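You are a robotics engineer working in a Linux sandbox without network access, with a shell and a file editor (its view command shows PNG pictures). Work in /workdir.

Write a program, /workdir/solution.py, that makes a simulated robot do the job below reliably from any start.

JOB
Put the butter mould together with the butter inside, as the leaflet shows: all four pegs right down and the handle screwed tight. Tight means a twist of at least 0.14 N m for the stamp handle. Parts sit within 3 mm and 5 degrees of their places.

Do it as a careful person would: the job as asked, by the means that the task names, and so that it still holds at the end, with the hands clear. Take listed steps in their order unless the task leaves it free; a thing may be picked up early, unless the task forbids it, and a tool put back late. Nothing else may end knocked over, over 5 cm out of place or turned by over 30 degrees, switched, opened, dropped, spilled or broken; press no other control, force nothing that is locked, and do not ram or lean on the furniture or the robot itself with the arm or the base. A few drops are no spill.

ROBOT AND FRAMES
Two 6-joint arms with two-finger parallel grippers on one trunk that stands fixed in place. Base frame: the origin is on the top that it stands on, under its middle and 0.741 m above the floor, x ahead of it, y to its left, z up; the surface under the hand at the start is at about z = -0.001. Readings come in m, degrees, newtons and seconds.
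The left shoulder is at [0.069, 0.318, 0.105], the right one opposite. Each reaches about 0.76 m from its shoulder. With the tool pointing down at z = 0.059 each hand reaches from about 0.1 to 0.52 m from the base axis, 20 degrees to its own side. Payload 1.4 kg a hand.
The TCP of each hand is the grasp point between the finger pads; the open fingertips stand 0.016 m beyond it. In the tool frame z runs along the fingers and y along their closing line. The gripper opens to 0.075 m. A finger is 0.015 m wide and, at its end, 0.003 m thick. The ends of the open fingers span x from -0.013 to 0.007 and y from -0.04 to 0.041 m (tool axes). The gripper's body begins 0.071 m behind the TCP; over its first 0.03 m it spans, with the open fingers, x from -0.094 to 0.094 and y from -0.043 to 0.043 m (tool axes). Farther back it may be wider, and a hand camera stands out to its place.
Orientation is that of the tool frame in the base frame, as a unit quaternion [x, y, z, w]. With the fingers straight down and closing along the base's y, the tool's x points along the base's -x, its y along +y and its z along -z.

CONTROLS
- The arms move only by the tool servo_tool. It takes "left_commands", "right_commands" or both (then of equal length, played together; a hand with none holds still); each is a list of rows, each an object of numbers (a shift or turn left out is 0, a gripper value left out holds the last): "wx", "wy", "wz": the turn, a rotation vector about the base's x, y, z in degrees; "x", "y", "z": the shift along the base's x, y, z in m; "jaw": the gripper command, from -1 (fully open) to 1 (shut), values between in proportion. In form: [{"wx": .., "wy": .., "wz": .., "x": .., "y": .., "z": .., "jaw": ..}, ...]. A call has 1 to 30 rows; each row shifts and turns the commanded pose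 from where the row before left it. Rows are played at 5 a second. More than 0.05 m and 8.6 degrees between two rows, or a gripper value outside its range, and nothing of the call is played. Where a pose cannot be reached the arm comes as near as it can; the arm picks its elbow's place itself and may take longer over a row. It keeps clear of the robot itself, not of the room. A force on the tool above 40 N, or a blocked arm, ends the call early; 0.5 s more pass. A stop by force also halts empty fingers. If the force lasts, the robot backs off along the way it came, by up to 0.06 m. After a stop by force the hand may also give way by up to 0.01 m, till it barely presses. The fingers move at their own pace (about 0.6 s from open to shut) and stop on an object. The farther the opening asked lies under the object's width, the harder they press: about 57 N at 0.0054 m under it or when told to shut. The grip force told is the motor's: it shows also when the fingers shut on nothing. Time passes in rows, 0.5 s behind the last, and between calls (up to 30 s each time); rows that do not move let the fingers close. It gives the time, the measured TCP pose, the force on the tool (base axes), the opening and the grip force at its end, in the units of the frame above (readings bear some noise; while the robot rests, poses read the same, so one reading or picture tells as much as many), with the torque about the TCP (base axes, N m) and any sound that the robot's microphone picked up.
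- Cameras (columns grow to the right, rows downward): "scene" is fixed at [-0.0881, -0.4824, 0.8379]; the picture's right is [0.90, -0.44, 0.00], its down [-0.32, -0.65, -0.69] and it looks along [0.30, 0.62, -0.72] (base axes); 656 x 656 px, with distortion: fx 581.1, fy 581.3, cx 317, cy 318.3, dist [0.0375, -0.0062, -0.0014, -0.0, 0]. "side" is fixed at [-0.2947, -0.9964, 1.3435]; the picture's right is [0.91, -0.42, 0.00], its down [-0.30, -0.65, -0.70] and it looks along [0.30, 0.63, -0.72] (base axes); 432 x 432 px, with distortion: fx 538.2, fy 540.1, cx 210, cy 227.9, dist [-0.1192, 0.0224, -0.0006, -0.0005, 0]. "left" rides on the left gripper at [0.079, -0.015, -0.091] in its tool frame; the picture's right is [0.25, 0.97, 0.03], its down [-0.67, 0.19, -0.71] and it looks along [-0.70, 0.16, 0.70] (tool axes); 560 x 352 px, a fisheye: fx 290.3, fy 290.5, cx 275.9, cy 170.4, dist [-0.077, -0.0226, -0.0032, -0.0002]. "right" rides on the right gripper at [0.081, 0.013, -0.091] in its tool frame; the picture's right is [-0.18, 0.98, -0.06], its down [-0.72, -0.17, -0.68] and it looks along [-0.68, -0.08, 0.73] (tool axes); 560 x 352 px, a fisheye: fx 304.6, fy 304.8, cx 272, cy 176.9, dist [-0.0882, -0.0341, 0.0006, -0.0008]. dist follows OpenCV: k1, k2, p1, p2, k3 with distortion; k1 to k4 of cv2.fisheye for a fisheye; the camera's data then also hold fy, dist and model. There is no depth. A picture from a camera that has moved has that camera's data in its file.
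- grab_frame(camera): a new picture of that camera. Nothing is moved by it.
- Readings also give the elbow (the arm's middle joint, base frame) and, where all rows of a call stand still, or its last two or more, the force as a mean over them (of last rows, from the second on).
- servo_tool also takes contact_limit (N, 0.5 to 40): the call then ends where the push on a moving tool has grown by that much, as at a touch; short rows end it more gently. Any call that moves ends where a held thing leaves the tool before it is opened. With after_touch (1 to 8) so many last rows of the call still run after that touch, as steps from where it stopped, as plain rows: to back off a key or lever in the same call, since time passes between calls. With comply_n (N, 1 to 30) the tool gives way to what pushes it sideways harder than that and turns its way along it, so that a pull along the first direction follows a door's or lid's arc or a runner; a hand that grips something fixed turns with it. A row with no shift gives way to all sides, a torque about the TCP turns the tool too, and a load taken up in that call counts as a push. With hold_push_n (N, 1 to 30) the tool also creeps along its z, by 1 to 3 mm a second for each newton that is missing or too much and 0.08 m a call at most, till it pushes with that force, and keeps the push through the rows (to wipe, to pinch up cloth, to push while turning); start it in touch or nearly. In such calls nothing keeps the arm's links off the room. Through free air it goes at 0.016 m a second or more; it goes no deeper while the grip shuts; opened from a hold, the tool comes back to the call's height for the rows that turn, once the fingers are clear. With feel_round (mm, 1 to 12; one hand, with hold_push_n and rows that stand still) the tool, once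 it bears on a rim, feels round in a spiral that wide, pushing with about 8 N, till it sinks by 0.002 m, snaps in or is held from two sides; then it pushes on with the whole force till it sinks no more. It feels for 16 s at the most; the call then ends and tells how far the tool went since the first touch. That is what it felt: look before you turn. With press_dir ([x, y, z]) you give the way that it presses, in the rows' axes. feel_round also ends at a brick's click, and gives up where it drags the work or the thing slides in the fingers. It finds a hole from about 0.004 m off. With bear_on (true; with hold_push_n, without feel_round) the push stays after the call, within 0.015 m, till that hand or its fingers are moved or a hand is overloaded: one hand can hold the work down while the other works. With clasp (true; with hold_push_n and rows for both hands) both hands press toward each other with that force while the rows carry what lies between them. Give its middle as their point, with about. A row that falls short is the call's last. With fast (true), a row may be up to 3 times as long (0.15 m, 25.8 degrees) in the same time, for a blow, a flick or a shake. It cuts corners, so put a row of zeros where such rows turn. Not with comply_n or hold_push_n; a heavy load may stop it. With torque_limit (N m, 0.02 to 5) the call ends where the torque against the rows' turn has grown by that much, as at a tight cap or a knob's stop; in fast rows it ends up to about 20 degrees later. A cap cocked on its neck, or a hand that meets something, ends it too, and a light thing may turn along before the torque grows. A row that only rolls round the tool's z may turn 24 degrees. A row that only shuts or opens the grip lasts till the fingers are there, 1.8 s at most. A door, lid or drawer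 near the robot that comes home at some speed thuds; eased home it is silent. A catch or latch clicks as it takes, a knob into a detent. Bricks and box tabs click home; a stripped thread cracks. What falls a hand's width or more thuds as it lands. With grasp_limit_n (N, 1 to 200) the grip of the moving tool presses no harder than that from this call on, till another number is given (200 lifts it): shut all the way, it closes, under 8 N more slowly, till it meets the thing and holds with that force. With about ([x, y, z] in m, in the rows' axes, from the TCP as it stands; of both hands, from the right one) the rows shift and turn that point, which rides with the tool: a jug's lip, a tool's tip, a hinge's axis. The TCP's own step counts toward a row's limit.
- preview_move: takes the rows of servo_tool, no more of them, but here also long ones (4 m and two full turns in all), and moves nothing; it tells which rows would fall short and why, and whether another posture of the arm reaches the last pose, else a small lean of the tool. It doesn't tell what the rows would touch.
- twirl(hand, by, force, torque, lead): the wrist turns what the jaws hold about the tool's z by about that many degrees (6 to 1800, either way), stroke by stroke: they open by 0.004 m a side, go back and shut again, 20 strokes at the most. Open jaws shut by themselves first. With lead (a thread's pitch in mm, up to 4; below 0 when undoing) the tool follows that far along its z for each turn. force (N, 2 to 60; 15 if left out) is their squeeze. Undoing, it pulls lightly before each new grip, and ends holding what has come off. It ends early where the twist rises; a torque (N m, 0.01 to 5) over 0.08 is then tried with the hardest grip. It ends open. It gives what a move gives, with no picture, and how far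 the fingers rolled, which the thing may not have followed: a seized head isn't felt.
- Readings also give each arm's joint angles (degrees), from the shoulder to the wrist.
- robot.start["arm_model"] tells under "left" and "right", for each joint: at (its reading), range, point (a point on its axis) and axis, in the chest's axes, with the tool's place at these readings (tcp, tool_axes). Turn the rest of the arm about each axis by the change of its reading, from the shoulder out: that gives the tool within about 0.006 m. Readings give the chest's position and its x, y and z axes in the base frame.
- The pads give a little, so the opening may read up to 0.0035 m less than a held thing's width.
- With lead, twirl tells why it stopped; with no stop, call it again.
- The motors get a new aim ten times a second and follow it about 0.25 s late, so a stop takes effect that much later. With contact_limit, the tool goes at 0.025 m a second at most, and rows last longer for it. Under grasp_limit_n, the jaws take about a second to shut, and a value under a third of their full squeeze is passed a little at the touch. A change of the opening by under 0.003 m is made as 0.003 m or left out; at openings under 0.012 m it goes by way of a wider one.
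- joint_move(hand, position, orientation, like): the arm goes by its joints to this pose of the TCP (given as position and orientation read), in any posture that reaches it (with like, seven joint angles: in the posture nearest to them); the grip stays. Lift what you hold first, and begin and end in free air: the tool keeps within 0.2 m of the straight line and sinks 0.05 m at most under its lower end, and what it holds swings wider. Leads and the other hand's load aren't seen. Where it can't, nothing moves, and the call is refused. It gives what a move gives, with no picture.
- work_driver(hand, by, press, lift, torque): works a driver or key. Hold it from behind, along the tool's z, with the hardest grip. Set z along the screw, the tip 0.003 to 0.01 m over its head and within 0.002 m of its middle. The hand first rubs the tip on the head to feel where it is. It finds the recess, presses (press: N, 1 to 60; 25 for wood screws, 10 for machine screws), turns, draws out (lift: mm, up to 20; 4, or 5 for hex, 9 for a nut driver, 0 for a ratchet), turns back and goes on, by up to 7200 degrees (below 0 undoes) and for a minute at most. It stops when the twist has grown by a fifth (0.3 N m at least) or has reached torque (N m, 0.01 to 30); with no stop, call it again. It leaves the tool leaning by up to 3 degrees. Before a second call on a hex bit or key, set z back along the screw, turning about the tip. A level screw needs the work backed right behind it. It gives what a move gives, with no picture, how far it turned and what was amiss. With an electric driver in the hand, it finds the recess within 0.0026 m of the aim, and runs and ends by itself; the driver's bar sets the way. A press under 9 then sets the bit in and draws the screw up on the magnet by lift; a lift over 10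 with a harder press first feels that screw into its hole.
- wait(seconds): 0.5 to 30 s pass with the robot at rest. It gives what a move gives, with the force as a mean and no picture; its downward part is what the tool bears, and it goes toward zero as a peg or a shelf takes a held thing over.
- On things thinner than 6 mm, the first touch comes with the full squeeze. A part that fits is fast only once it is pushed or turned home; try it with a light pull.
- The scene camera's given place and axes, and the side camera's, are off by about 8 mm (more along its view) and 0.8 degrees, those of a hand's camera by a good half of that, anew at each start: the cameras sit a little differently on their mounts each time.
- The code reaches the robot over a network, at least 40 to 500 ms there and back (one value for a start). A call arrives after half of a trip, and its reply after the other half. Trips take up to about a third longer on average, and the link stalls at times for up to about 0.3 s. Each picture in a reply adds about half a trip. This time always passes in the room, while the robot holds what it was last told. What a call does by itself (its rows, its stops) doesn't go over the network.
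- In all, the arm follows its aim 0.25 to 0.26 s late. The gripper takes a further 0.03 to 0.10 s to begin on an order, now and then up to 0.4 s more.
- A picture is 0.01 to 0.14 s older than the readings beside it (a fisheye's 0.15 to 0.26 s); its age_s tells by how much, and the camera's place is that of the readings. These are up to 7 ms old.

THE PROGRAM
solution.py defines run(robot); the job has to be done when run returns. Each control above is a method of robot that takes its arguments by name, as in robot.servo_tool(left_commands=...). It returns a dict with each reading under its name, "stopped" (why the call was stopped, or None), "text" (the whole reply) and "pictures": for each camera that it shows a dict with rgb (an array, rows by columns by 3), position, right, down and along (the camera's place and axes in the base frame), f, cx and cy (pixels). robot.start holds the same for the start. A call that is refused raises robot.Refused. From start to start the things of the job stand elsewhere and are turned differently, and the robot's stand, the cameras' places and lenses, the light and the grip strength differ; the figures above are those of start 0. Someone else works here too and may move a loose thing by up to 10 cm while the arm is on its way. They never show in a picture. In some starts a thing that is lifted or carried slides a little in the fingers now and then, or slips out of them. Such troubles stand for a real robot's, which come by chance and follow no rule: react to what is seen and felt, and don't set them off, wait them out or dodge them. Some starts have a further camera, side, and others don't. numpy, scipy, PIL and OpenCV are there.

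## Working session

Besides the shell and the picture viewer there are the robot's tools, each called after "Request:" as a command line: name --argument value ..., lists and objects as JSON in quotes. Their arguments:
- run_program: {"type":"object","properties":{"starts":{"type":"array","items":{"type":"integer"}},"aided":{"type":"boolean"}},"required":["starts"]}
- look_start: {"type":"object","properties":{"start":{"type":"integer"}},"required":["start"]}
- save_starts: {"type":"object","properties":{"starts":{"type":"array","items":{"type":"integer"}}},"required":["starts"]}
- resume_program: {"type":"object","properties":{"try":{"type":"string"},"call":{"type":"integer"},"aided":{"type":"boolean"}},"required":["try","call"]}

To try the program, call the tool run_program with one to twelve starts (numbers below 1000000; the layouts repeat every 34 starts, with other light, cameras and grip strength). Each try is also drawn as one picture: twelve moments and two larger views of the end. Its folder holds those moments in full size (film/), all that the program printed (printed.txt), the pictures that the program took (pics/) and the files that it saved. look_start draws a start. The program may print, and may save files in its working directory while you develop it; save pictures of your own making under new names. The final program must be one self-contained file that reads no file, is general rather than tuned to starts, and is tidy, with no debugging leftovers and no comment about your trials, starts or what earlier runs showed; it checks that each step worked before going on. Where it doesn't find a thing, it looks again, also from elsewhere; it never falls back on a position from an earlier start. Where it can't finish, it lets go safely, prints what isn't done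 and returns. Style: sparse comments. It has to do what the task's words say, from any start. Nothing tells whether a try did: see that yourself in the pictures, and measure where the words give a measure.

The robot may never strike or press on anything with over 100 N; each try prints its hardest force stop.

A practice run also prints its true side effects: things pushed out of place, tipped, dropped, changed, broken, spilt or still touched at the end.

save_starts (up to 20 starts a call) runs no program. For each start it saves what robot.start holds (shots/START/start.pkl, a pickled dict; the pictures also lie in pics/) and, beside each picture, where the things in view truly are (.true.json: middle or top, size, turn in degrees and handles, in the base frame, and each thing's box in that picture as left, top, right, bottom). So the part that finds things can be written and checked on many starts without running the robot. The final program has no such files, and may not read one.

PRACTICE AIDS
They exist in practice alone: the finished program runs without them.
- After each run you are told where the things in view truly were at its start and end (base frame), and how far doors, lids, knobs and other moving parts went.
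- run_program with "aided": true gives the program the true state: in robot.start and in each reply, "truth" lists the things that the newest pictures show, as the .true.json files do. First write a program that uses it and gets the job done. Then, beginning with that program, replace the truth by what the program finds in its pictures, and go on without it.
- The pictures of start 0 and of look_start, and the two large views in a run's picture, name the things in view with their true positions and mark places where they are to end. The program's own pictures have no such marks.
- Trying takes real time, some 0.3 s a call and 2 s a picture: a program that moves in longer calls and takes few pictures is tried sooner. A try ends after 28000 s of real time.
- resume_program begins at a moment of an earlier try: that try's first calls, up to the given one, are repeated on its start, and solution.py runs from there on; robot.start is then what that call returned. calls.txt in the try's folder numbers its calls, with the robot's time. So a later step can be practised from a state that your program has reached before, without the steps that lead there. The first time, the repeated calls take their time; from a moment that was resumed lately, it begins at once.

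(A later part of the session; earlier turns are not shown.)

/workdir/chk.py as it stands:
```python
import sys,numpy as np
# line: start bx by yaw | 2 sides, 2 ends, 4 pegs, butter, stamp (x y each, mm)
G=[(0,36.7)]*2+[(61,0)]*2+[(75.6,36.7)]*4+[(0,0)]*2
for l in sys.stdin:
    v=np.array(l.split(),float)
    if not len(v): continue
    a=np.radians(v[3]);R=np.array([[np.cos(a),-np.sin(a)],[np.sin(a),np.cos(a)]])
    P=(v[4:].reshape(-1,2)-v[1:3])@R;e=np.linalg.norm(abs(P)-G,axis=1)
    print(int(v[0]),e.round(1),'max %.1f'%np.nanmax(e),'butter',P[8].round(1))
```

Request:
run_program --starts '[1053,1087,1056,1057,1058,1059,1060,1061,1062,1063,1064,1065]'

```text
start 1053: the program ran to its end; ended at 1709 s after 690 calls; force stops 0; side effects: none; picture: runs/046_start1053/film.png
truly, at the start (base frame, m): mould board middle [0.44, 0.291, 0.006], turned -71.0 degrees; long side middle [0.732, 0.252, 0.033], turned 22.0 degrees; long side middle [0.752, 0.204, 0.033], turned -159.0 degrees; end piece middle [0.692, 0.348, 0.033], turned 22.0 degrees; end piece middle [0.712, 0.3, 0.033], turned 22.0 degrees; peg middle [0.295, 0.232, 0.031], turned -39.0 degrees; peg middle [0.249, 0.227, 0.031], turned -173.0 degrees; peg middle [0.204, 0.223, 0.031], turned 38.0 degrees; peg middle [0.158, 0.219, 0.031], turned -80.0 degrees; butter block middle [0.213, 0.333, 0.013], turned 88.0 degrees; butter stamp middle [0.454, 0.078, 0.007], turned 145.0 degrees; stamp handle middle [0.609, 0.04, 0.006], turned 19.0 degrees; leaflet middle [0.5, -0.167, 0.123], turned 173.0 degrees; peg holder middle [0.226, 0.225, 0.009], turned -175.0 degrees; butter tile middle [0.223, 0.11, -0.005], turned -176.0 degrees; slotted holder middle [0.722, 0.276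, 0.002], turned -158.0 degrees
truly, at the end (base frame, m): mould board middle [0.44, 0.291, 0.006], turned -71.0 degrees; long side middle [0.475, 0.302, 0.043], turned -71.0 degrees; long side middle [0.405, 0.28, 0.043], turned 109.0 degrees; end piece middle [0.46, 0.232, 0.043], turned 17.0 degrees; end piece middle [0.42, 0.35, 0.043], turned 18.0 degrees; peg middle [0.499, 0.229, 0.059], turned 92.0 degrees; peg middle [0.45, 0.374, 0.059], turned -177.0 degrees; peg middle [0.429, 0.208, 0.059], turned -148.0 degrees; peg middle [0.381, 0.352, 0.059], turned -155.0 degrees; butter block middle [0.439, 0.291, 0.043], turned -71.0 degrees; butter stamp middle [0.439, 0.291, 0.081], turned 110.0 degrees; stamp handle middle [0.439, 0.291, 0.106], turned -116.0 degrees; leaflet middle [0.5, -0.167, 0.123], turned 173.0 degrees; peg holder middle [0.226, 0.226, 0.009], turned -175.0 degrees
The mould is together and the handle is tight.

start 1087: the program ran to its end; ended at 1774 s after 725 calls; force stops 0; side effects: none; picture: runs/046_start1087/film.png
truly, at the start (base frame, m): mould board middle [0.44, 0.291, 0.006], turned -71.0 degrees; long side middle [0.732, 0.252, 0.033], turned 22.0 degrees; long side middle [0.752, 0.204, 0.033], turned -159.0 degrees; end piece middle [0.692, 0.348, 0.033], turned 22.0 degrees; end piece middle [0.712, 0.3, 0.033], turned 22.0 degrees; peg middle [0.295, 0.232, 0.031], turned -39.0 degrees; peg middle [0.249, 0.227, 0.031], turned -173.0 degrees; peg middle [0.204, 0.223, 0.031], turned 38.0 degrees; peg middle [0.158, 0.219, 0.031], turned -80.0 degrees; butter block middle [0.213, 0.333, 0.013], turned 88.0 degrees; butter stamp middle [0.454, 0.078, 0.007], turned 145.0 degrees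; stamp handle middle [0.609, 0.04, 0.006], turned 19.0 degrees; leaflet middle [0.499, -0.166, 0.123], turned 172.0 degrees; peg holder middle [0.226, 0.225, 0.009], turned -175.0 degrees; butter tile middle [0.223, 0.11, -0.005], turned -176.0 degrees; slotted holder middle [0.722, 0.276, 0.002], turned -158.0 degrees
truly, at the end (base frame, m): mould board middle [0.439, 0.291, 0.006], turned -71.0 degrees; long side middle [0.474, 0.303, 0.043], turned -71.0 degrees; long side middle [0.405, 0.279, 0.043], turned 109.0 degrees; end piece middle [0.459, 0.233, 0.043], turned 19.0 degrees; end piece middle [0.419, 0.349, 0.043], turned 19.0 degrees; peg middle [0.498, 0.232, 0.059], turned 93.0 degrees; peg middle [0.449, 0.375, 0.059], turned 111.0 degrees; peg middle [0.43, 0.207, 0.059], turned 92.0 degrees; peg middle [0.38, 0.351, 0.059], turned -155.0 degrees; butter block middle [0.44, 0.292, 0.043], turned -71.0 degrees; butter stamp middle [0.438, 0.291, 0.081], turned 109.0 degrees; stamp handle middle [0.438, 0.291, 0.106], turned 155.0 degrees; leaflet middle [0.499, -0.166, 0.123], turned 172.0 degrees; peg holder middle [0.227, 0.225, 0.009], turned -175.0 degrees
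The mould is together and the handle is tight.

start 1056: the program ran to its end; ended at 1503 s after 712 calls; force stops 0; side effects: none; picture: runs/046_start1056/film.png
truly, at the start (base frame, m): mould board middle [0.274, 0.203, 0.01], turned 173.0 degrees; long side middle [0.216, 0.497, 0.037], turned 50.0 degrees; long side middle [0.255, 0.463, 0.037], turned 50.0 degrees; end piece middle [0.137, 0.564, 0.037], turned 50.0 degrees; end piece middle [0.176, 0.53, 0.037], turned 50.0 degrees; peg middle [0.191, 0.004, 0.035], turned 152.0 degrees; peg middle [0.161, -0.03, 0.035], turned 64.0 degrees; peg middle [0.13, -0.065, 0.035], turned -2.0 degrees; peg middle [0.1, -0.099, 0.035], turned -95.0 degrees; butter block middle [0.35, -0.026, 0.025], turned -83.0 degrees; butter stamp middle [0.471, -0.031, 0.011], turned -166.0 degrees; stamp handle middle [0.42, 0.389, 0.011], turned 151.0 degrees; butter tile middle [0.351, -0.037, -0.001], turned -86.0 degrees; leaflet middle [0.705, 0.269, 0.128], turned -96.0 degrees; slotted holder middle [0.196, 0.514, 0.006], turned -130.0 degrees; peg holder middle [0.146, -0.048, 0.013], turned -131.0 degrees
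truly, at the end (base frame, m): mould board middle [0.274, 0.203, 0.01], turned 173.0 degrees; long side middle [0.27, 0.167, 0.047], turned -7.0 degrees; long side middle [0.279, 0.239, 0.047], turned -7.0 degrees; end piece middle [0.214, 0.21, 0.047], turned -97.0 degrees; end piece middle [0.335, 0.194, 0.047], turned 83.0 degrees; peg middle [0.205, 0.248, 0.063], turned 157.0 degrees; peg middle [0.195, 0.177, 0.063], turned 67.0 degrees; peg middle [0.346, 0.157, 0.063], turned 8.0 degrees; peg middle [0.355, 0.229, 0.063], turned -113.0 degrees; butter block middle [0.274, 0.203, 0.047], turned -5.0 degrees; butter stamp middle [0.275, 0.203, 0.085], turned 173.0 degrees; stamp handle middle [0.275, 0.203, 0.111], turned 128.0 degrees; slotted holder middle [0.196, 0.514, 0.006], turned -130.0 degrees; apple cider bottle middle [0.315, -0.782, 0.07], turned -91.0 degrees; cherry cider bottle middle [0.244, -0.882, 0.07], turned -91.0 degrees
The mould is together and the handle is tight.

start 1057: the program ran to its end; ended at 1384 s after 617 calls; force stops 0; side effects: none; picture: runs/046_start1057/film.png
truly, at the start (base frame, m): mould board middle [0.235, 0.113, 0.011], turned -9.0 degrees; long side middle [0.252, 0.448, 0.038], turned 101.0 degrees; long side middle [0.303, 0.458, 0.038], turned 101.0 degrees; end piece middle [0.149, 0.428, 0.038], turned 101.0 degrees; end piece middle [0.201, 0.438, 0.038], turned 101.0 degrees; peg middle [0.207, -0.13, 0.036], turned 180.0 degrees; peg middle [0.203, -0.176, 0.036], turned -95.0 degrees; peg middle [0.2, -0.222, 0.036], turned -34.0 degrees; peg middle [0.197, -0.268, 0.036], turned -98.0 degrees; butter block middle [0.464, -0.011, 0.026], turned -109.0 degrees; butter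 stamp middle [0.485, 0.355, 0.012], turned 62.0 degrees; stamp handle middle [0.431, 0.199, 0.012], turned -86.0 degrees; peg holder middle [0.202, -0.199, 0.014], turned -94.0 degrees; slotted holder middle [0.226, 0.443, 0.007], turned -79.0 degrees; butter tile middle [0.448, -0.071, 0.0], turned -102.0 degrees; leaflet middle [0.651, 0.049, 0.129], turned -93.0 degrees
truly, at the end (base frame, m): mould board middle [0.235, 0.112, 0.011], turned -9.0 degrees; long side middle [0.241, 0.148, 0.048], turned -10.0 degrees; long side middle [0.229, 0.076, 0.048], turned -10.0 degrees; end piece middle [0.296, 0.101, 0.048], turned -100.0 degrees; end piece middle [0.174, 0.122, 0.048], turned -100.0 degrees; peg middle [0.315, 0.136, 0.064], turned -117.0 degrees; peg middle [0.166, 0.16, 0.064], turned -38.0 degrees; peg middle [0.154, 0.089, 0.064], turned -99.0 degrees; peg middle [0.304, 0.064, 0.064], turned 104.0 degrees; butter block middle [0.234, 0.112, 0.048], turned -9.0 degrees; butter stamp middle [0.235, 0.111, 0.086], turned 170.0 degrees; stamp handle middle [0.235, 0.111, 0.112], turned -174.0 degrees; slotted holder middle [0.226, 0.443, 0.007], turned -79.0 degrees; peg holder middle [0.202, -0.199, 0.014], turned -94.0 degrees
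The mould is together and the handle is tight.

start 1058: the program ran to its end; ended at 1655 s after 700 calls; force stops 0; side effects: none; picture: runs/046_start1058/film.png
truly, at the start (base frame, m): mould board middle [0.318, 0.205, 0.011], turned -104.0 degrees; long side middle [0.35, 0.529, 0.038], turned 92.0 degrees; long side middle [0.402, 0.531, 0.038], turned 92.0 degrees; end piece middle [0.246, 0.526, 0.038], turned 92.0 degrees; end piece middle [0.298, 0.528, 0.038], turned 92.0 degrees; peg middle [0.138, -0.027, 0.036], turned -3.0 degrees; peg middle [0.151, -0.071, 0.036], turned -104.0 degrees; peg middle [0.163, -0.115, 0.036], turned -45.0 degrees; peg middle [0.176, -0.159, 0.036], turned 68.0 degrees; butter block middle [0.473, -0.003, 0.022], turned -97.0 degrees; butter stamp middle [0.464, 0.174, 0.012], turned 82.0 degrees; stamp handle middle [0.559, 0.189, 0.012], turned -103.0 degrees; slotted holder middle [0.324, 0.529, 0.007], turned -88.0 degrees; butter tile middle [0.428, -0.119, 0.0], turned -82.0 degrees; peg holder middle [0.157, -0.093, 0.014], turned -74.0 degrees
truly, at the end (base frame, m): mould board middle [0.317, 0.205, 0.011], turned -104.0 degrees; long side middle [0.353, 0.196, 0.048], turned -104.0 degrees; long side middle [0.282, 0.214, 0.048], turned 76.0 degrees; end piece middle [0.302, 0.145, 0.048], turned -14.0 degrees; end piece middle [0.332, 0.265, 0.048], turned -14.0 degrees; peg middle [0.334, 0.122, 0.064], turned 151.0 degrees; peg middle [0.371, 0.27, 0.064], turned 136.0 degrees; peg middle [0.301, 0.287, 0.064], turned -77.0 degrees; peg middle [0.264, 0.14, 0.064], turned 96.0 degrees; butter block middle [0.318, 0.203, 0.048], turned 77.0 degrees; butter stamp middle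 [0.317, 0.206, 0.086], turned 76.0 degrees; stamp handle middle [0.317, 0.206, 0.112], turned -149.0 degrees; slotted holder middle [0.324, 0.529, 0.007], turned -88.0 degrees; apple cider bottle middle [0.271, -0.823, 0.071], turned -95.0 degrees
The mould is together and the handle is tight.

start 1059: the program ran to its end; ended at 1558 s after 677 calls; force stops 0; side effects: none; picture: runs/046_start1059/film.png
truly, at the start (base frame, m): mould board middle [0.22, -0.23, 0.01], turned 86.0 degrees; long side middle [0.358, 0.042, 0.037], turned 102.0 degrees; long side middle [0.433, 0.065, 0.037], turned 101.0 degrees; end piece middle [0.279, 0.035, 0.037], turned 101.0 degrees; end piece middle [0.33, 0.045, 0.037], turned 101.0 degrees; peg middle [0.188, -0.466, 0.035], turned -159.0 degrees; peg middle [0.156, -0.499, 0.035], turned -51.0 degrees; peg middle [0.125, -0.533, 0.035], turned -47.0 degrees; peg middle [0.093, -0.566, 0.035], turned -11.0 degrees; butter block middle [0.442, -0.499, 0.021], turned -59.0 degrees; butter stamp middle [0.437, -0.307, 0.011], turned 171.0 degrees; stamp handle middle [0.468, -0.154, 0.011], turned -140.0 degrees; leaflet middle [0.652, -0.296, 0.128], turned -96.0 degrees; butter tile middle [0.355, -0.52, -0.001], turned -95.0 degrees; slotted holder middle [0.356, 0.05, 0.006], turned -79.0 degrees; peg holder middle [0.14, -0.516, 0.013], turned -134.0 degrees
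truly, at the end (base frame, m): mould board middle [0.221, -0.23, 0.01], turned 86.0 degrees; long side middle [0.257, -0.233, 0.047], turned 86.0 degrees; long side middle [0.184, -0.228, 0.047], turned -95.0 degrees; end piece middle [0.215, -0.292, 0.047], turned -4.0 degrees; end piece middle [0.225, -0.169, 0.047], turned -4.0 degrees; peg middle [0.251, -0.309, 0.063], turned -117.0 degrees; peg middle [0.19, -0.152, 0.063], turned -137.0 degrees; peg middle [0.262, -0.157, 0.063], turned -131.0 degrees; peg middle [0.178, -0.304, 0.063], turned 124.0 degrees; butter block middle [0.22, -0.231, 0.047], turned 86.0 degrees; butter stamp middle [0.221, -0.232, 0.085], turned 85.0 degrees; stamp handle middle [0.221, -0.232, 0.111], turned 135.0 degrees; peg holder middle [0.141, -0.516, 0.013], turned -134.0 degrees; butter tile middle [0.355, -0.52, -0.001], turned -95.0 degrees
The mould is together and the handle is tight.

start 1060: the program ran to its end; ended at 1570 s after 656 calls; force stops 0; side effects: none; picture: runs/046_start1060/film.png
truly, at the start (base frame, m): 
truly, at the end (base frame, m): mould board middle [0.278, 0.14, 0.013], turned -172.0 degrees; long side middle [0.272, 0.176, 0.05], turned 8.0 degrees; long side middle [0.283, 0.104, 0.05], turned -172.0 degrees; end piece middle [0.216, 0.132, 0.05], turned -82.0 degrees; end piece middle [0.339, 0.149, 0.05], turned -82.0 degrees; peg middle [0.347, 0.187, 0.066], turned 110.0 degrees; peg middle [0.358, 0.115, 0.066], turned 177.0 degrees; peg middle [0.196, 0.166, 0.066], turned -14.0 degrees; peg middle [0.208, 0.094, 0.066], turned -34.0 degrees; butter block middle [0.277, 0.14, 0.05], turned -171.0 degrees; butter stamp middle [0.277, 0.141, 0.088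], turned 9.0 degrees; stamp handle middle [0.277, 0.141, 0.114], turned 54.0 degrees; slotted holder middle [0.323, 0.425, 0.009], turned -84.0 degrees; apple cider bottle middle [0.327, -0.84, 0.073], turned -91.0 degrees
The mould is together and the handle is tight.

start 1061: the program ran to its end; ended at 1660 s after 685 calls; force stops 0; side effects: none; picture: runs/046_start1061/film.png
truly, at the start (base frame, m): mould board middle [0.252, 0.21, 0.006], turned 76.0 degrees; long side middle [0.326, 0.517, 0.033], turned 121.0 degrees; long side middle [0.371, 0.544, 0.033], turned 121.0 degrees; end piece middle [0.238, 0.462, 0.033], turned 121.0 degrees; end piece middle [0.282, 0.49, 0.033], turned 121.0 degrees; peg middle [0.272, -0.075, 0.031], turned 101.0 degrees; peg middle [0.267, -0.12, 0.031], turned 6.0 degrees; peg middle [0.263, -0.166, 0.031], turned 170.0 degrees; peg middle [0.258, -0.212, 0.031], turned -146.0 degrees; butter block middle [0.418, -0.08, 0.019], turned 63.0 degrees; butter stamp middle [0.472, 0.281, 0.007], turned -174.0 degrees; stamp handle middle [0.453, 0.347, 0.006], turned -78.0 degrees; slotted holder middle [0.304, 0.503, 0.002], turned -59.0 degrees; peg holder middle [0.265, -0.143, 0.009], turned -96.0 degrees; butter tile middle [0.429, 0.009, -0.005], turned -84.0 degrees
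truly, at the end (base frame, m): mould board middle [0.253, 0.21, 0.006], turned 76.0 degrees; long side middle [0.288, 0.202, 0.043], turned 76.0 degrees; long side middle [0.217, 0.219, 0.043], turned -104.0 degrees; end piece middle [0.238, 0.15, 0.043], turned 166.0 degrees; end piece middle [0.268, 0.27, 0.043], turned 166.0 degrees; peg middle [0.269, 0.129, 0.059], turned -27.0 degrees; peg middle [0.306, 0.276, 0.059], turned -29.0 degrees; peg middle [0.235, 0.293, 0.059], turned 7.0 degrees; peg middle [0.199, 0.146, 0.059], turned -123.0 degrees; butter block middle [0.252, 0.21, 0.043], turned -103.0 degrees; butter stamp middle [0.252, 0.211, 0.081], turned 76.0 degrees; stamp handle middle [0.252, 0.211, 0.106], turned -148.0 degrees; slotted holder middle [0.304, 0.503, 0.002], turned -59.0 degrees; apple cider bottle middle [0.333, -0.817, 0.066], turned -90.0 degrees
The mould is together and the handle is tight.

start 1062: the program ran to its end; ended at 1656 s after 656 calls; force stops 0; side effects: none; picture: runs/046_start1062/film.png
truly, at the start (base frame, m): mould board middle [0.313, 0.152, 0.013], turned -87.0 degrees; long side middle [0.286, 0.441, 0.04], turned 113.0 degrees; long side middle [0.333, 0.461, 0.04], turned 113.0 degrees; end piece middle [0.19, 0.401, 0.04], turned 113.0 degrees; end piece middle [0.238, 0.421, 0.04], turned 113.0 degrees; peg middle [0.162, -0.055, 0.038], turned -119.0 degrees; peg middle [0.168, -0.1, 0.038], turned 134.0 degrees; peg middle [0.175, -0.146, 0.038], turned -100.0 degrees; peg middle [0.181, -0.191, 0.038], turned -83.0 degrees; butter block middle [0.45, -0.232, 0.025], turned 127.0 degrees; butter stamp middle [0.516, 0.078, 0.014], turned -110.0 degrees; stamp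 handle middle [0.507, 0.326, 0.014], turned 56.0 degrees; slotted holder middle [0.262, 0.431, 0.009], turned -67.0 degrees; butter tile middle [0.407, -0.147, 0.002], turned -121.0 degrees; peg holder middle [0.172, -0.123, 0.016], turned -82.0 degrees; leaflet middle [0.707, -0.03, 0.131], turned -84.0 degrees
truly, at the end (base frame, m): mould board middle [0.313, 0.152, 0.013], turned -87.0 degrees; long side middle [0.276, 0.15, 0.05], turned 92.0 degrees; long side middle [0.349, 0.154, 0.05], turned 92.0 degrees; end piece middle [0.309, 0.213, 0.05], turned -177.0 degrees; end piece middle [0.315, 0.09, 0.05], turned 2.0 degrees; peg middle [0.352, 0.078, 0.066], turned -65.0 degrees; peg middle [0.346, 0.23, 0.066], turned 39.0 degrees; peg middle [0.274, 0.227, 0.066], turned -105.0 degrees; peg middle [0.28, 0.075, 0.066], turned -149.0 degrees; butter block middle [0.312, 0.153, 0.05], turned 92.0 degrees; butter stamp middle [0.312, 0.151, 0.088], turned 93.0 degrees; stamp handle middle [0.312, 0.151, 0.114], turned 138.0 degrees; slotted holder middle [0.262, 0.431, 0.009], turned -67.0 degrees
The mould is together and the handle is tight.

start 1063: the program ran to its end; ended at 1811 s after 721 calls; force stops 0; side effects: none; picture: runs/046_start1063/film.png
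truly, at the start (base frame, m): mould board middle [0.237, 0.043, 0.012], turned 94.0 degrees; long side middle [0.289, 0.319, 0.039], turned 66.0 degrees; long side middle [0.336, 0.297, 0.039], turned 66.0 degrees; end piece middle [0.194, 0.361, 0.039], turned 66.0 degrees; end piece middle [0.241, 0.34, 0.039], turned 66.0 degrees; peg middle [0.167, -0.152, 0.037], turned 55.0 degrees; peg middle [0.172, -0.197, 0.037], turned 19.0 degrees; peg middle [0.178, -0.243, 0.037], turned 48.0 degrees; peg middle [0.183, -0.289, 0.037], turned -94.0 degrees; butter block middle [0.437, 0.104, 0.019], turned 116.0 degrees; butter stamp middle [0.455, -0.173, 0.019], turned -164.0 degrees; stamp handle middle [0.499, 0.19, 0.013], turned -102.0 degrees; butter tile middle [0.415, -0.25, 0.001], turned 106.0 degrees; slotted holder middle [0.265, 0.329, 0.008], turned -114.0 degrees; peg holder middle [0.175, -0.22, 0.015], turned -83.0 degrees; stoneware jar middle [0.702, 0.446, 0.058], turned -28.0 degrees
truly, at the end (base frame, m): mould board middle [0.237, 0.043, 0.012], turned 94.0 degrees; long side middle [0.201, 0.04, 0.049], turned -86.0 degrees; long side middle [0.274, 0.045, 0.049], turned -86.0 degrees; end piece middle [0.241, -0.019, 0.049], turned 4.0 degrees; end piece middle [0.233, 0.105, 0.049], turned 4.0 degrees; peg middle [0.268, 0.121, 0.065], turned 82.0 degrees; peg middle [0.196, 0.116, 0.065], turned 110.0 degrees; peg middle [0.206, -0.036, 0.065], turned 166.0 degrees; peg middle [0.278, -0.031, 0.065], turned -9.0 degrees; butter block middle [0.238, 0.042, 0.049], turned 95.0 degrees; butter stamp middle [0.236, 0.043, 0.087], turned 95.0 degrees; stamp handle middle [0.236, 0.043, 0.113], turned 46.0 degrees; slotted holder middle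 [0.265, 0.329, 0.008], turned -114.0 degrees; peg holder middle [0.176, -0.22, 0.015], turned -83.0 degrees
The mould is together and the handle is tight.

start 1064: the program ran to its end; ended at 1503 s after 697 calls; force stops 0; side effects: none; picture: runs/046_start1064/film.png
truly, at the start (base frame, m): mould board middle [0.242, -0.095, 0.005], turned -45.0 degrees; long side middle [0.201, 0.193, 0.032], turned 133.0 degrees; long side middle [0.239, 0.228, 0.032], turned 133.0 degrees; end piece middle [0.125, 0.122, 0.032], turned 133.0 degrees; end piece middle [0.163, 0.157, 0.032], turned 133.0 degrees; peg middle [0.324, -0.342, 0.03], turned -103.0 degrees; peg middle [0.365, -0.363, 0.03], turned -51.0 degrees; peg middle [0.406, -0.383, 0.03], turned 136.0 degrees; peg middle [0.447, -0.404, 0.03], turned -170.0 degrees; butter block middle [0.525, -0.164, 0.02], turned 38.0 degrees; butter stamp middle [0.454, 0.019, 0.006], turned 91.0 degrees; stamp handle middle [0.405, 0.105, 0.006], turned -22.0 degrees; peg holder middle [0.385, -0.373, 0.008], turned -27.0 degrees; leaflet middle [0.584, 0.166, 0.123], turned -53.0 degrees; butter tile middle [0.543, -0.219, -0.006], turned -43.0 degrees; slotted holder middle [0.182, 0.175, 0.001], turned -47.0 degrees
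truly, at the end (base frame, m): mould board middle [0.242, -0.095, 0.005], turned -45.0 degrees; long side middle [0.217, -0.121, 0.042], turned -45.0 degrees; long side middle [0.269, -0.07, 0.042], turned 135.0 degrees; end piece middle [0.2, -0.051, 0.042], turned 45.0 degrees; end piece middle [0.287, -0.139, 0.042], turned 45.0 degrees; peg middle [0.323, -0.124, 0.058], turned 1.0 degrees; peg middle [0.164, -0.067, 0.058], turned -124.0 degrees; peg middle [0.271, -0.176, 0.058], turned -151.0 degrees; peg middle [0.216, -0.016, 0.058], turned -119.0 degrees; butter block middle [0.243, -0.096, 0.042], turned -45.0 degrees; butter stamp middle [0.242, -0.095, 0.08], turned 135.0 degrees; stamp handle middle [0.242, -0.095, 0.106], turned 155.0 degrees; lid middle [0.404, 0.472, 0.116], turned -48.0 degrees; stoneware jar middle [0.404, 0.472, 0.051], turned -48.0 degrees; peg holder middle [0.386, -0.373, 0.008], turned -27.0 degrees
The mould is together and the handle is tight.

start 1065: the program ran to its end; ended at 1457 s after 665 calls; force stops 0; side effects: none; picture: runs/046_start1065/film.png
truly, at the start (base frame, m): mould board middle [0.319, 0.12, 0.012], turned 178.0 degrees; long side middle [0.407, 0.454, 0.039], turned 77.0 degrees; long side middle [0.458, 0.442, 0.039], turned 77.0 degrees; end piece middle [0.306, 0.478, 0.039], turned 77.0 degrees; end piece middle [0.356, 0.466, 0.039], turned 77.0 degrees; peg middle [0.215, -0.051, 0.037], turned -21.0 degrees; peg middle [0.192, -0.09, 0.037], turned 68.0 degrees; peg middle [0.168, -0.129, 0.037], turned 127.0 degrees; peg middle [0.144, -0.169, 0.037], turned -122.0 degrees; butter block middle [0.372, -0.202, 0.019], turned -152.0 degrees; butter stamp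 middle [0.534, 0.377, 0.013], turned 78.0 degrees; stamp handle middle [0.356, 0.319, 0.013], turned 87.0 degrees; slotted holder middle [0.382, 0.46, 0.008], turned -103.0 degrees; butter tile middle [0.409, -0.065, 0.001], turned -148.0 degrees; peg holder middle [0.18, -0.11, 0.015], turned -121.0 degrees
truly, at the end (base frame, m): mould board middle [0.319, 0.12, 0.012], turned 178.0 degrees; long side middle [0.32, 0.156, 0.049], turned -2.0 degrees; long side middle [0.318, 0.083, 0.049], turned -2.0 degrees; end piece middle [0.381, 0.117, 0.049], turned -92.0 degrees; end piece middle [0.257, 0.122, 0.049], turned -92.0 degrees; peg middle [0.396, 0.153, 0.065], turned 42.0 degrees; peg middle [0.244, 0.159, 0.065], turned -142.0 degrees; peg middle [0.394, 0.081, 0.065], turned -50.0 degrees; peg middle [0.241, 0.086, 0.065], turned -59.0 degrees; butter block middle [0.318, 0.12, 0.049], turned 178.0 degrees; butter stamp middle [0.319, 0.12, 0.087], turned -1.0 degrees; stamp handle middle [0.319, 0.12, 0.112], turned 129.0 degrees; slotted holder middle [0.382, 0.46, 0.008], turned -104.0 degrees; apple cider bottle middle [0.354, -0.821, 0.072], turned -90.0 degrees
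The mould is together and the handle is tight.
```

```bash
cd /workdir && python3 chk.py <<E
1053 440 291 -71 475 302 405 280 460 232 420 350 499 229 450 374 429 208 381 352 439 291 439 291
1087 439 291 -71 474 303 405 279 459 233 419 349 498 232 449 375 430 207 380 351 440 292 438 291
1056 274 203 173 270 167 279 239 214 210 335 194 205 248 195 177 346 157 355 229 274 203 275 203
1057 235 112 -9 241 148 229 76 296 101 174 122 315 136 166 160 154 89 304 64 234 112 235 111
1058 317 205 -104 353 196 282 214 302 145 332 265 334 122 371 270 301 287 264 140 318 203 317 206
1059 221 -230 86 257 -233 184 -228 215 -292 225 -169 251 -309 190 -152 262 -157 178 -304 220 -231 221 -232
1060 278 140 -172 272 176 283 104 216 132 339 149 347 187 358 115 196 166 208 94 277 140 277 141
1061 253 210 76 288 202 217 219 238 150 268 270 269 129 306 276 235 293 199 146 252 210 252 211
1062 313 152 -87 276 150 349 154 309 213 315 90 352 78 346 230 274 227 280 75 312 153 312 151
1063 237 43 94 201 40 274 45 241 -19 233 105 268 121 196 116 206 -36 278 -31 238 42 236 43
1064 242 -95 -45 217 -121 269 -70 200 -51 287 -139 323 -124 164 -67 271 -176 216 -16 243 -96 242 -95
1065 319 120 178 320 156 318 83 381 117 257 122 396 153 244 159 394 81 241 86 318 120 319 120
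E
cmp solution.py runs/046_start1065/solution.py && cmp solution.py final_045.py && echo same; cat runs/046_*/printed.txt | sort | uniq -c; grep -n "#" solution.py | grep -v "# -----" | cut -c1-170 | grep -i "start\b\|run\b\|trial\|try\b\|DEV"; grep -n "^import\|^from\|print(\|log(\"" solution.py; python3 -m pyflakes solution.py 2>&1 | head -5
```

```text
1053 [1.  1.  1.3 1.3 2.5 0.4 1.  1.5 1.  1. ] max 2.5 butter [-0.3 -0.9]
1087 [0.3 0.7 0.4 0.4 0.6 0.6 1.2 0.6 1.4 1. ] max 1.4 butter [-0.6  1.3]
1056 [0.6 0.7 0.7 1.6 1.7 1.3 1.5 1.9 0.  1. ] max 1.9 butter [0. 0.]
1057 [0.4 0.4 1.6 0.9 0.6 0.1 1.5 0.1 1.  1. ] max 1.6 butter [-1.  -0.2]
1058 [0.4 0.6 0.8 0.8 0.8 0.5 1.3 1.  2.2 1. ] max 2.2 butter [1.7 1.5]
1059 [0.8 0.7 2.1 0.3 1.7 0.3 0.9 1.6 1.4 2. ] max 2.1 butter [-1.1  0.9]
1060 [1.  0.4 1.7 0.8 0.8 0.8 2.  0.9 1.  1.4] max 2.0 butter [ 1.  -0.1]
1061 [1.1 0.4 0.8 0.8 1.8 1.8 1.  0.5 1.  1.4] max 1.8 butter [-0.2  1. ]
1062 [0.4 0.7 0.8 1.6 1.7 0.7 2.1 0.5 1.4 1.4] max 2.1 butter [-1.1 -0.9]
1063 [0.8 0.7 1.2 1.2 0.3 0.9 1.1 1.4 1.4 1. ] max 1.4 butter [-1.1 -0.9]
1064 [1.  1.4 1.4 2.1 2.2 1.5 2.2 1.6 1.4 0. ] max 2.2 butter [ 1.4 -0. ]
1065 [0.7 0.4 1.4 1.  1.1 0.8 0.8 1.2 1.  0. ] max 1.4 butter [1. 0.]
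same
     12 The mould is together and the handle is tight.
1559:            end_on = np.exp(-((lean + 42) / 16) ** 2) * (symmetry < 180)  # the camera looks along a round part
2:import contextlib
3:import itertools
5:import cv2
6:import numpy as np
7:from scipy.linalg import block_diag
8:from scipy.optimize import least_squares, linear_sum_assignment
9:from scipy.spatial import ConvexHull
10:from scipy.spatial.transform import Rotation
639:            print(f"The {self.held.kind} has slipped from the fingers.")
2348:        print(f"Giving up: {trouble}.")
2350:    print(f"Not done: {', '.join(job.undone())}." if job.undone() else "The mould is together and the handle is tight.")
python3.13: No module named pyflakes
```

View /workdir/runs/046_start1087/film.png

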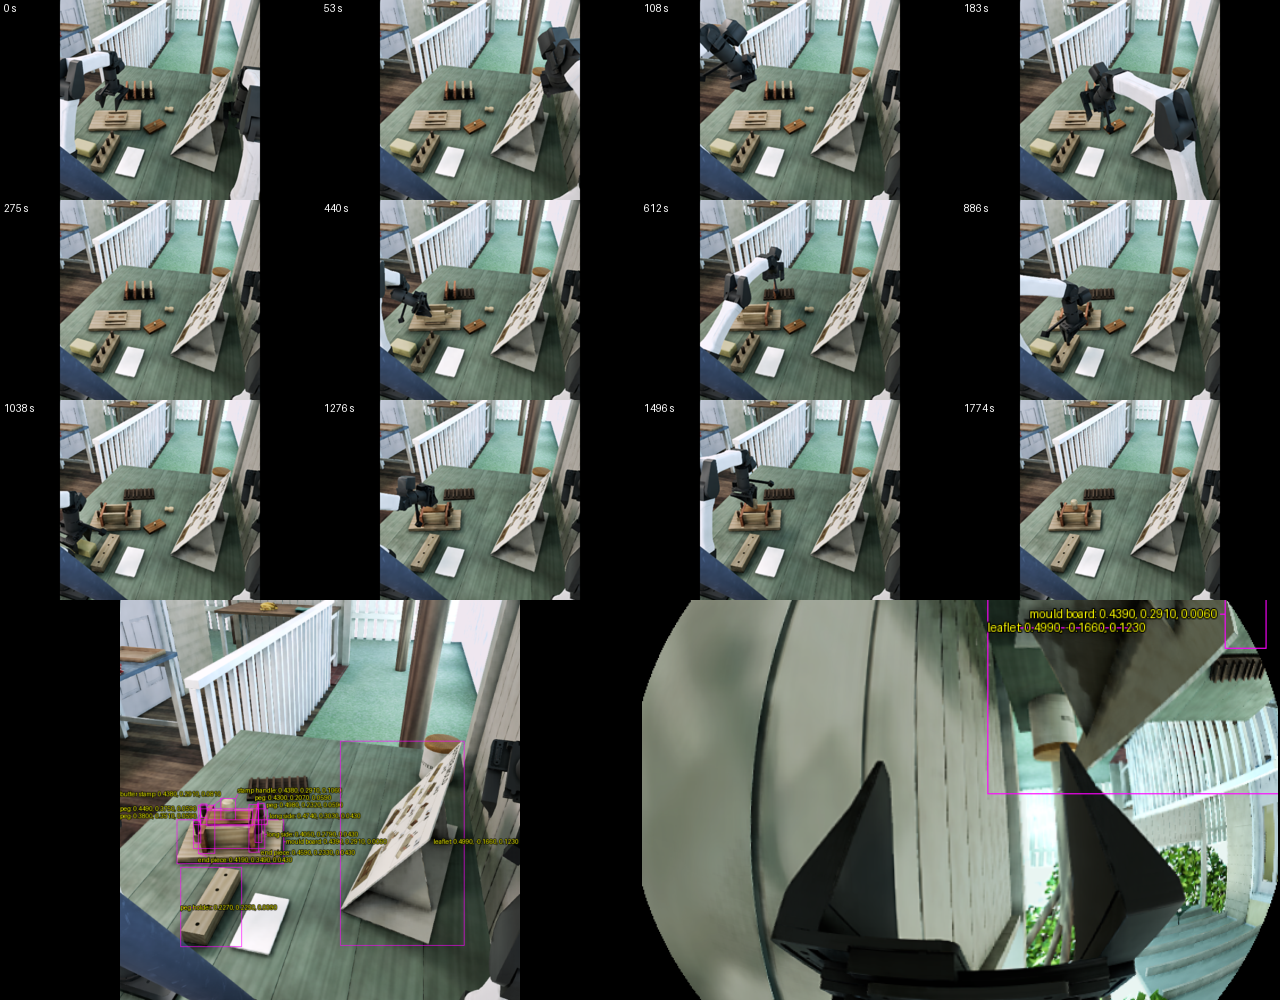

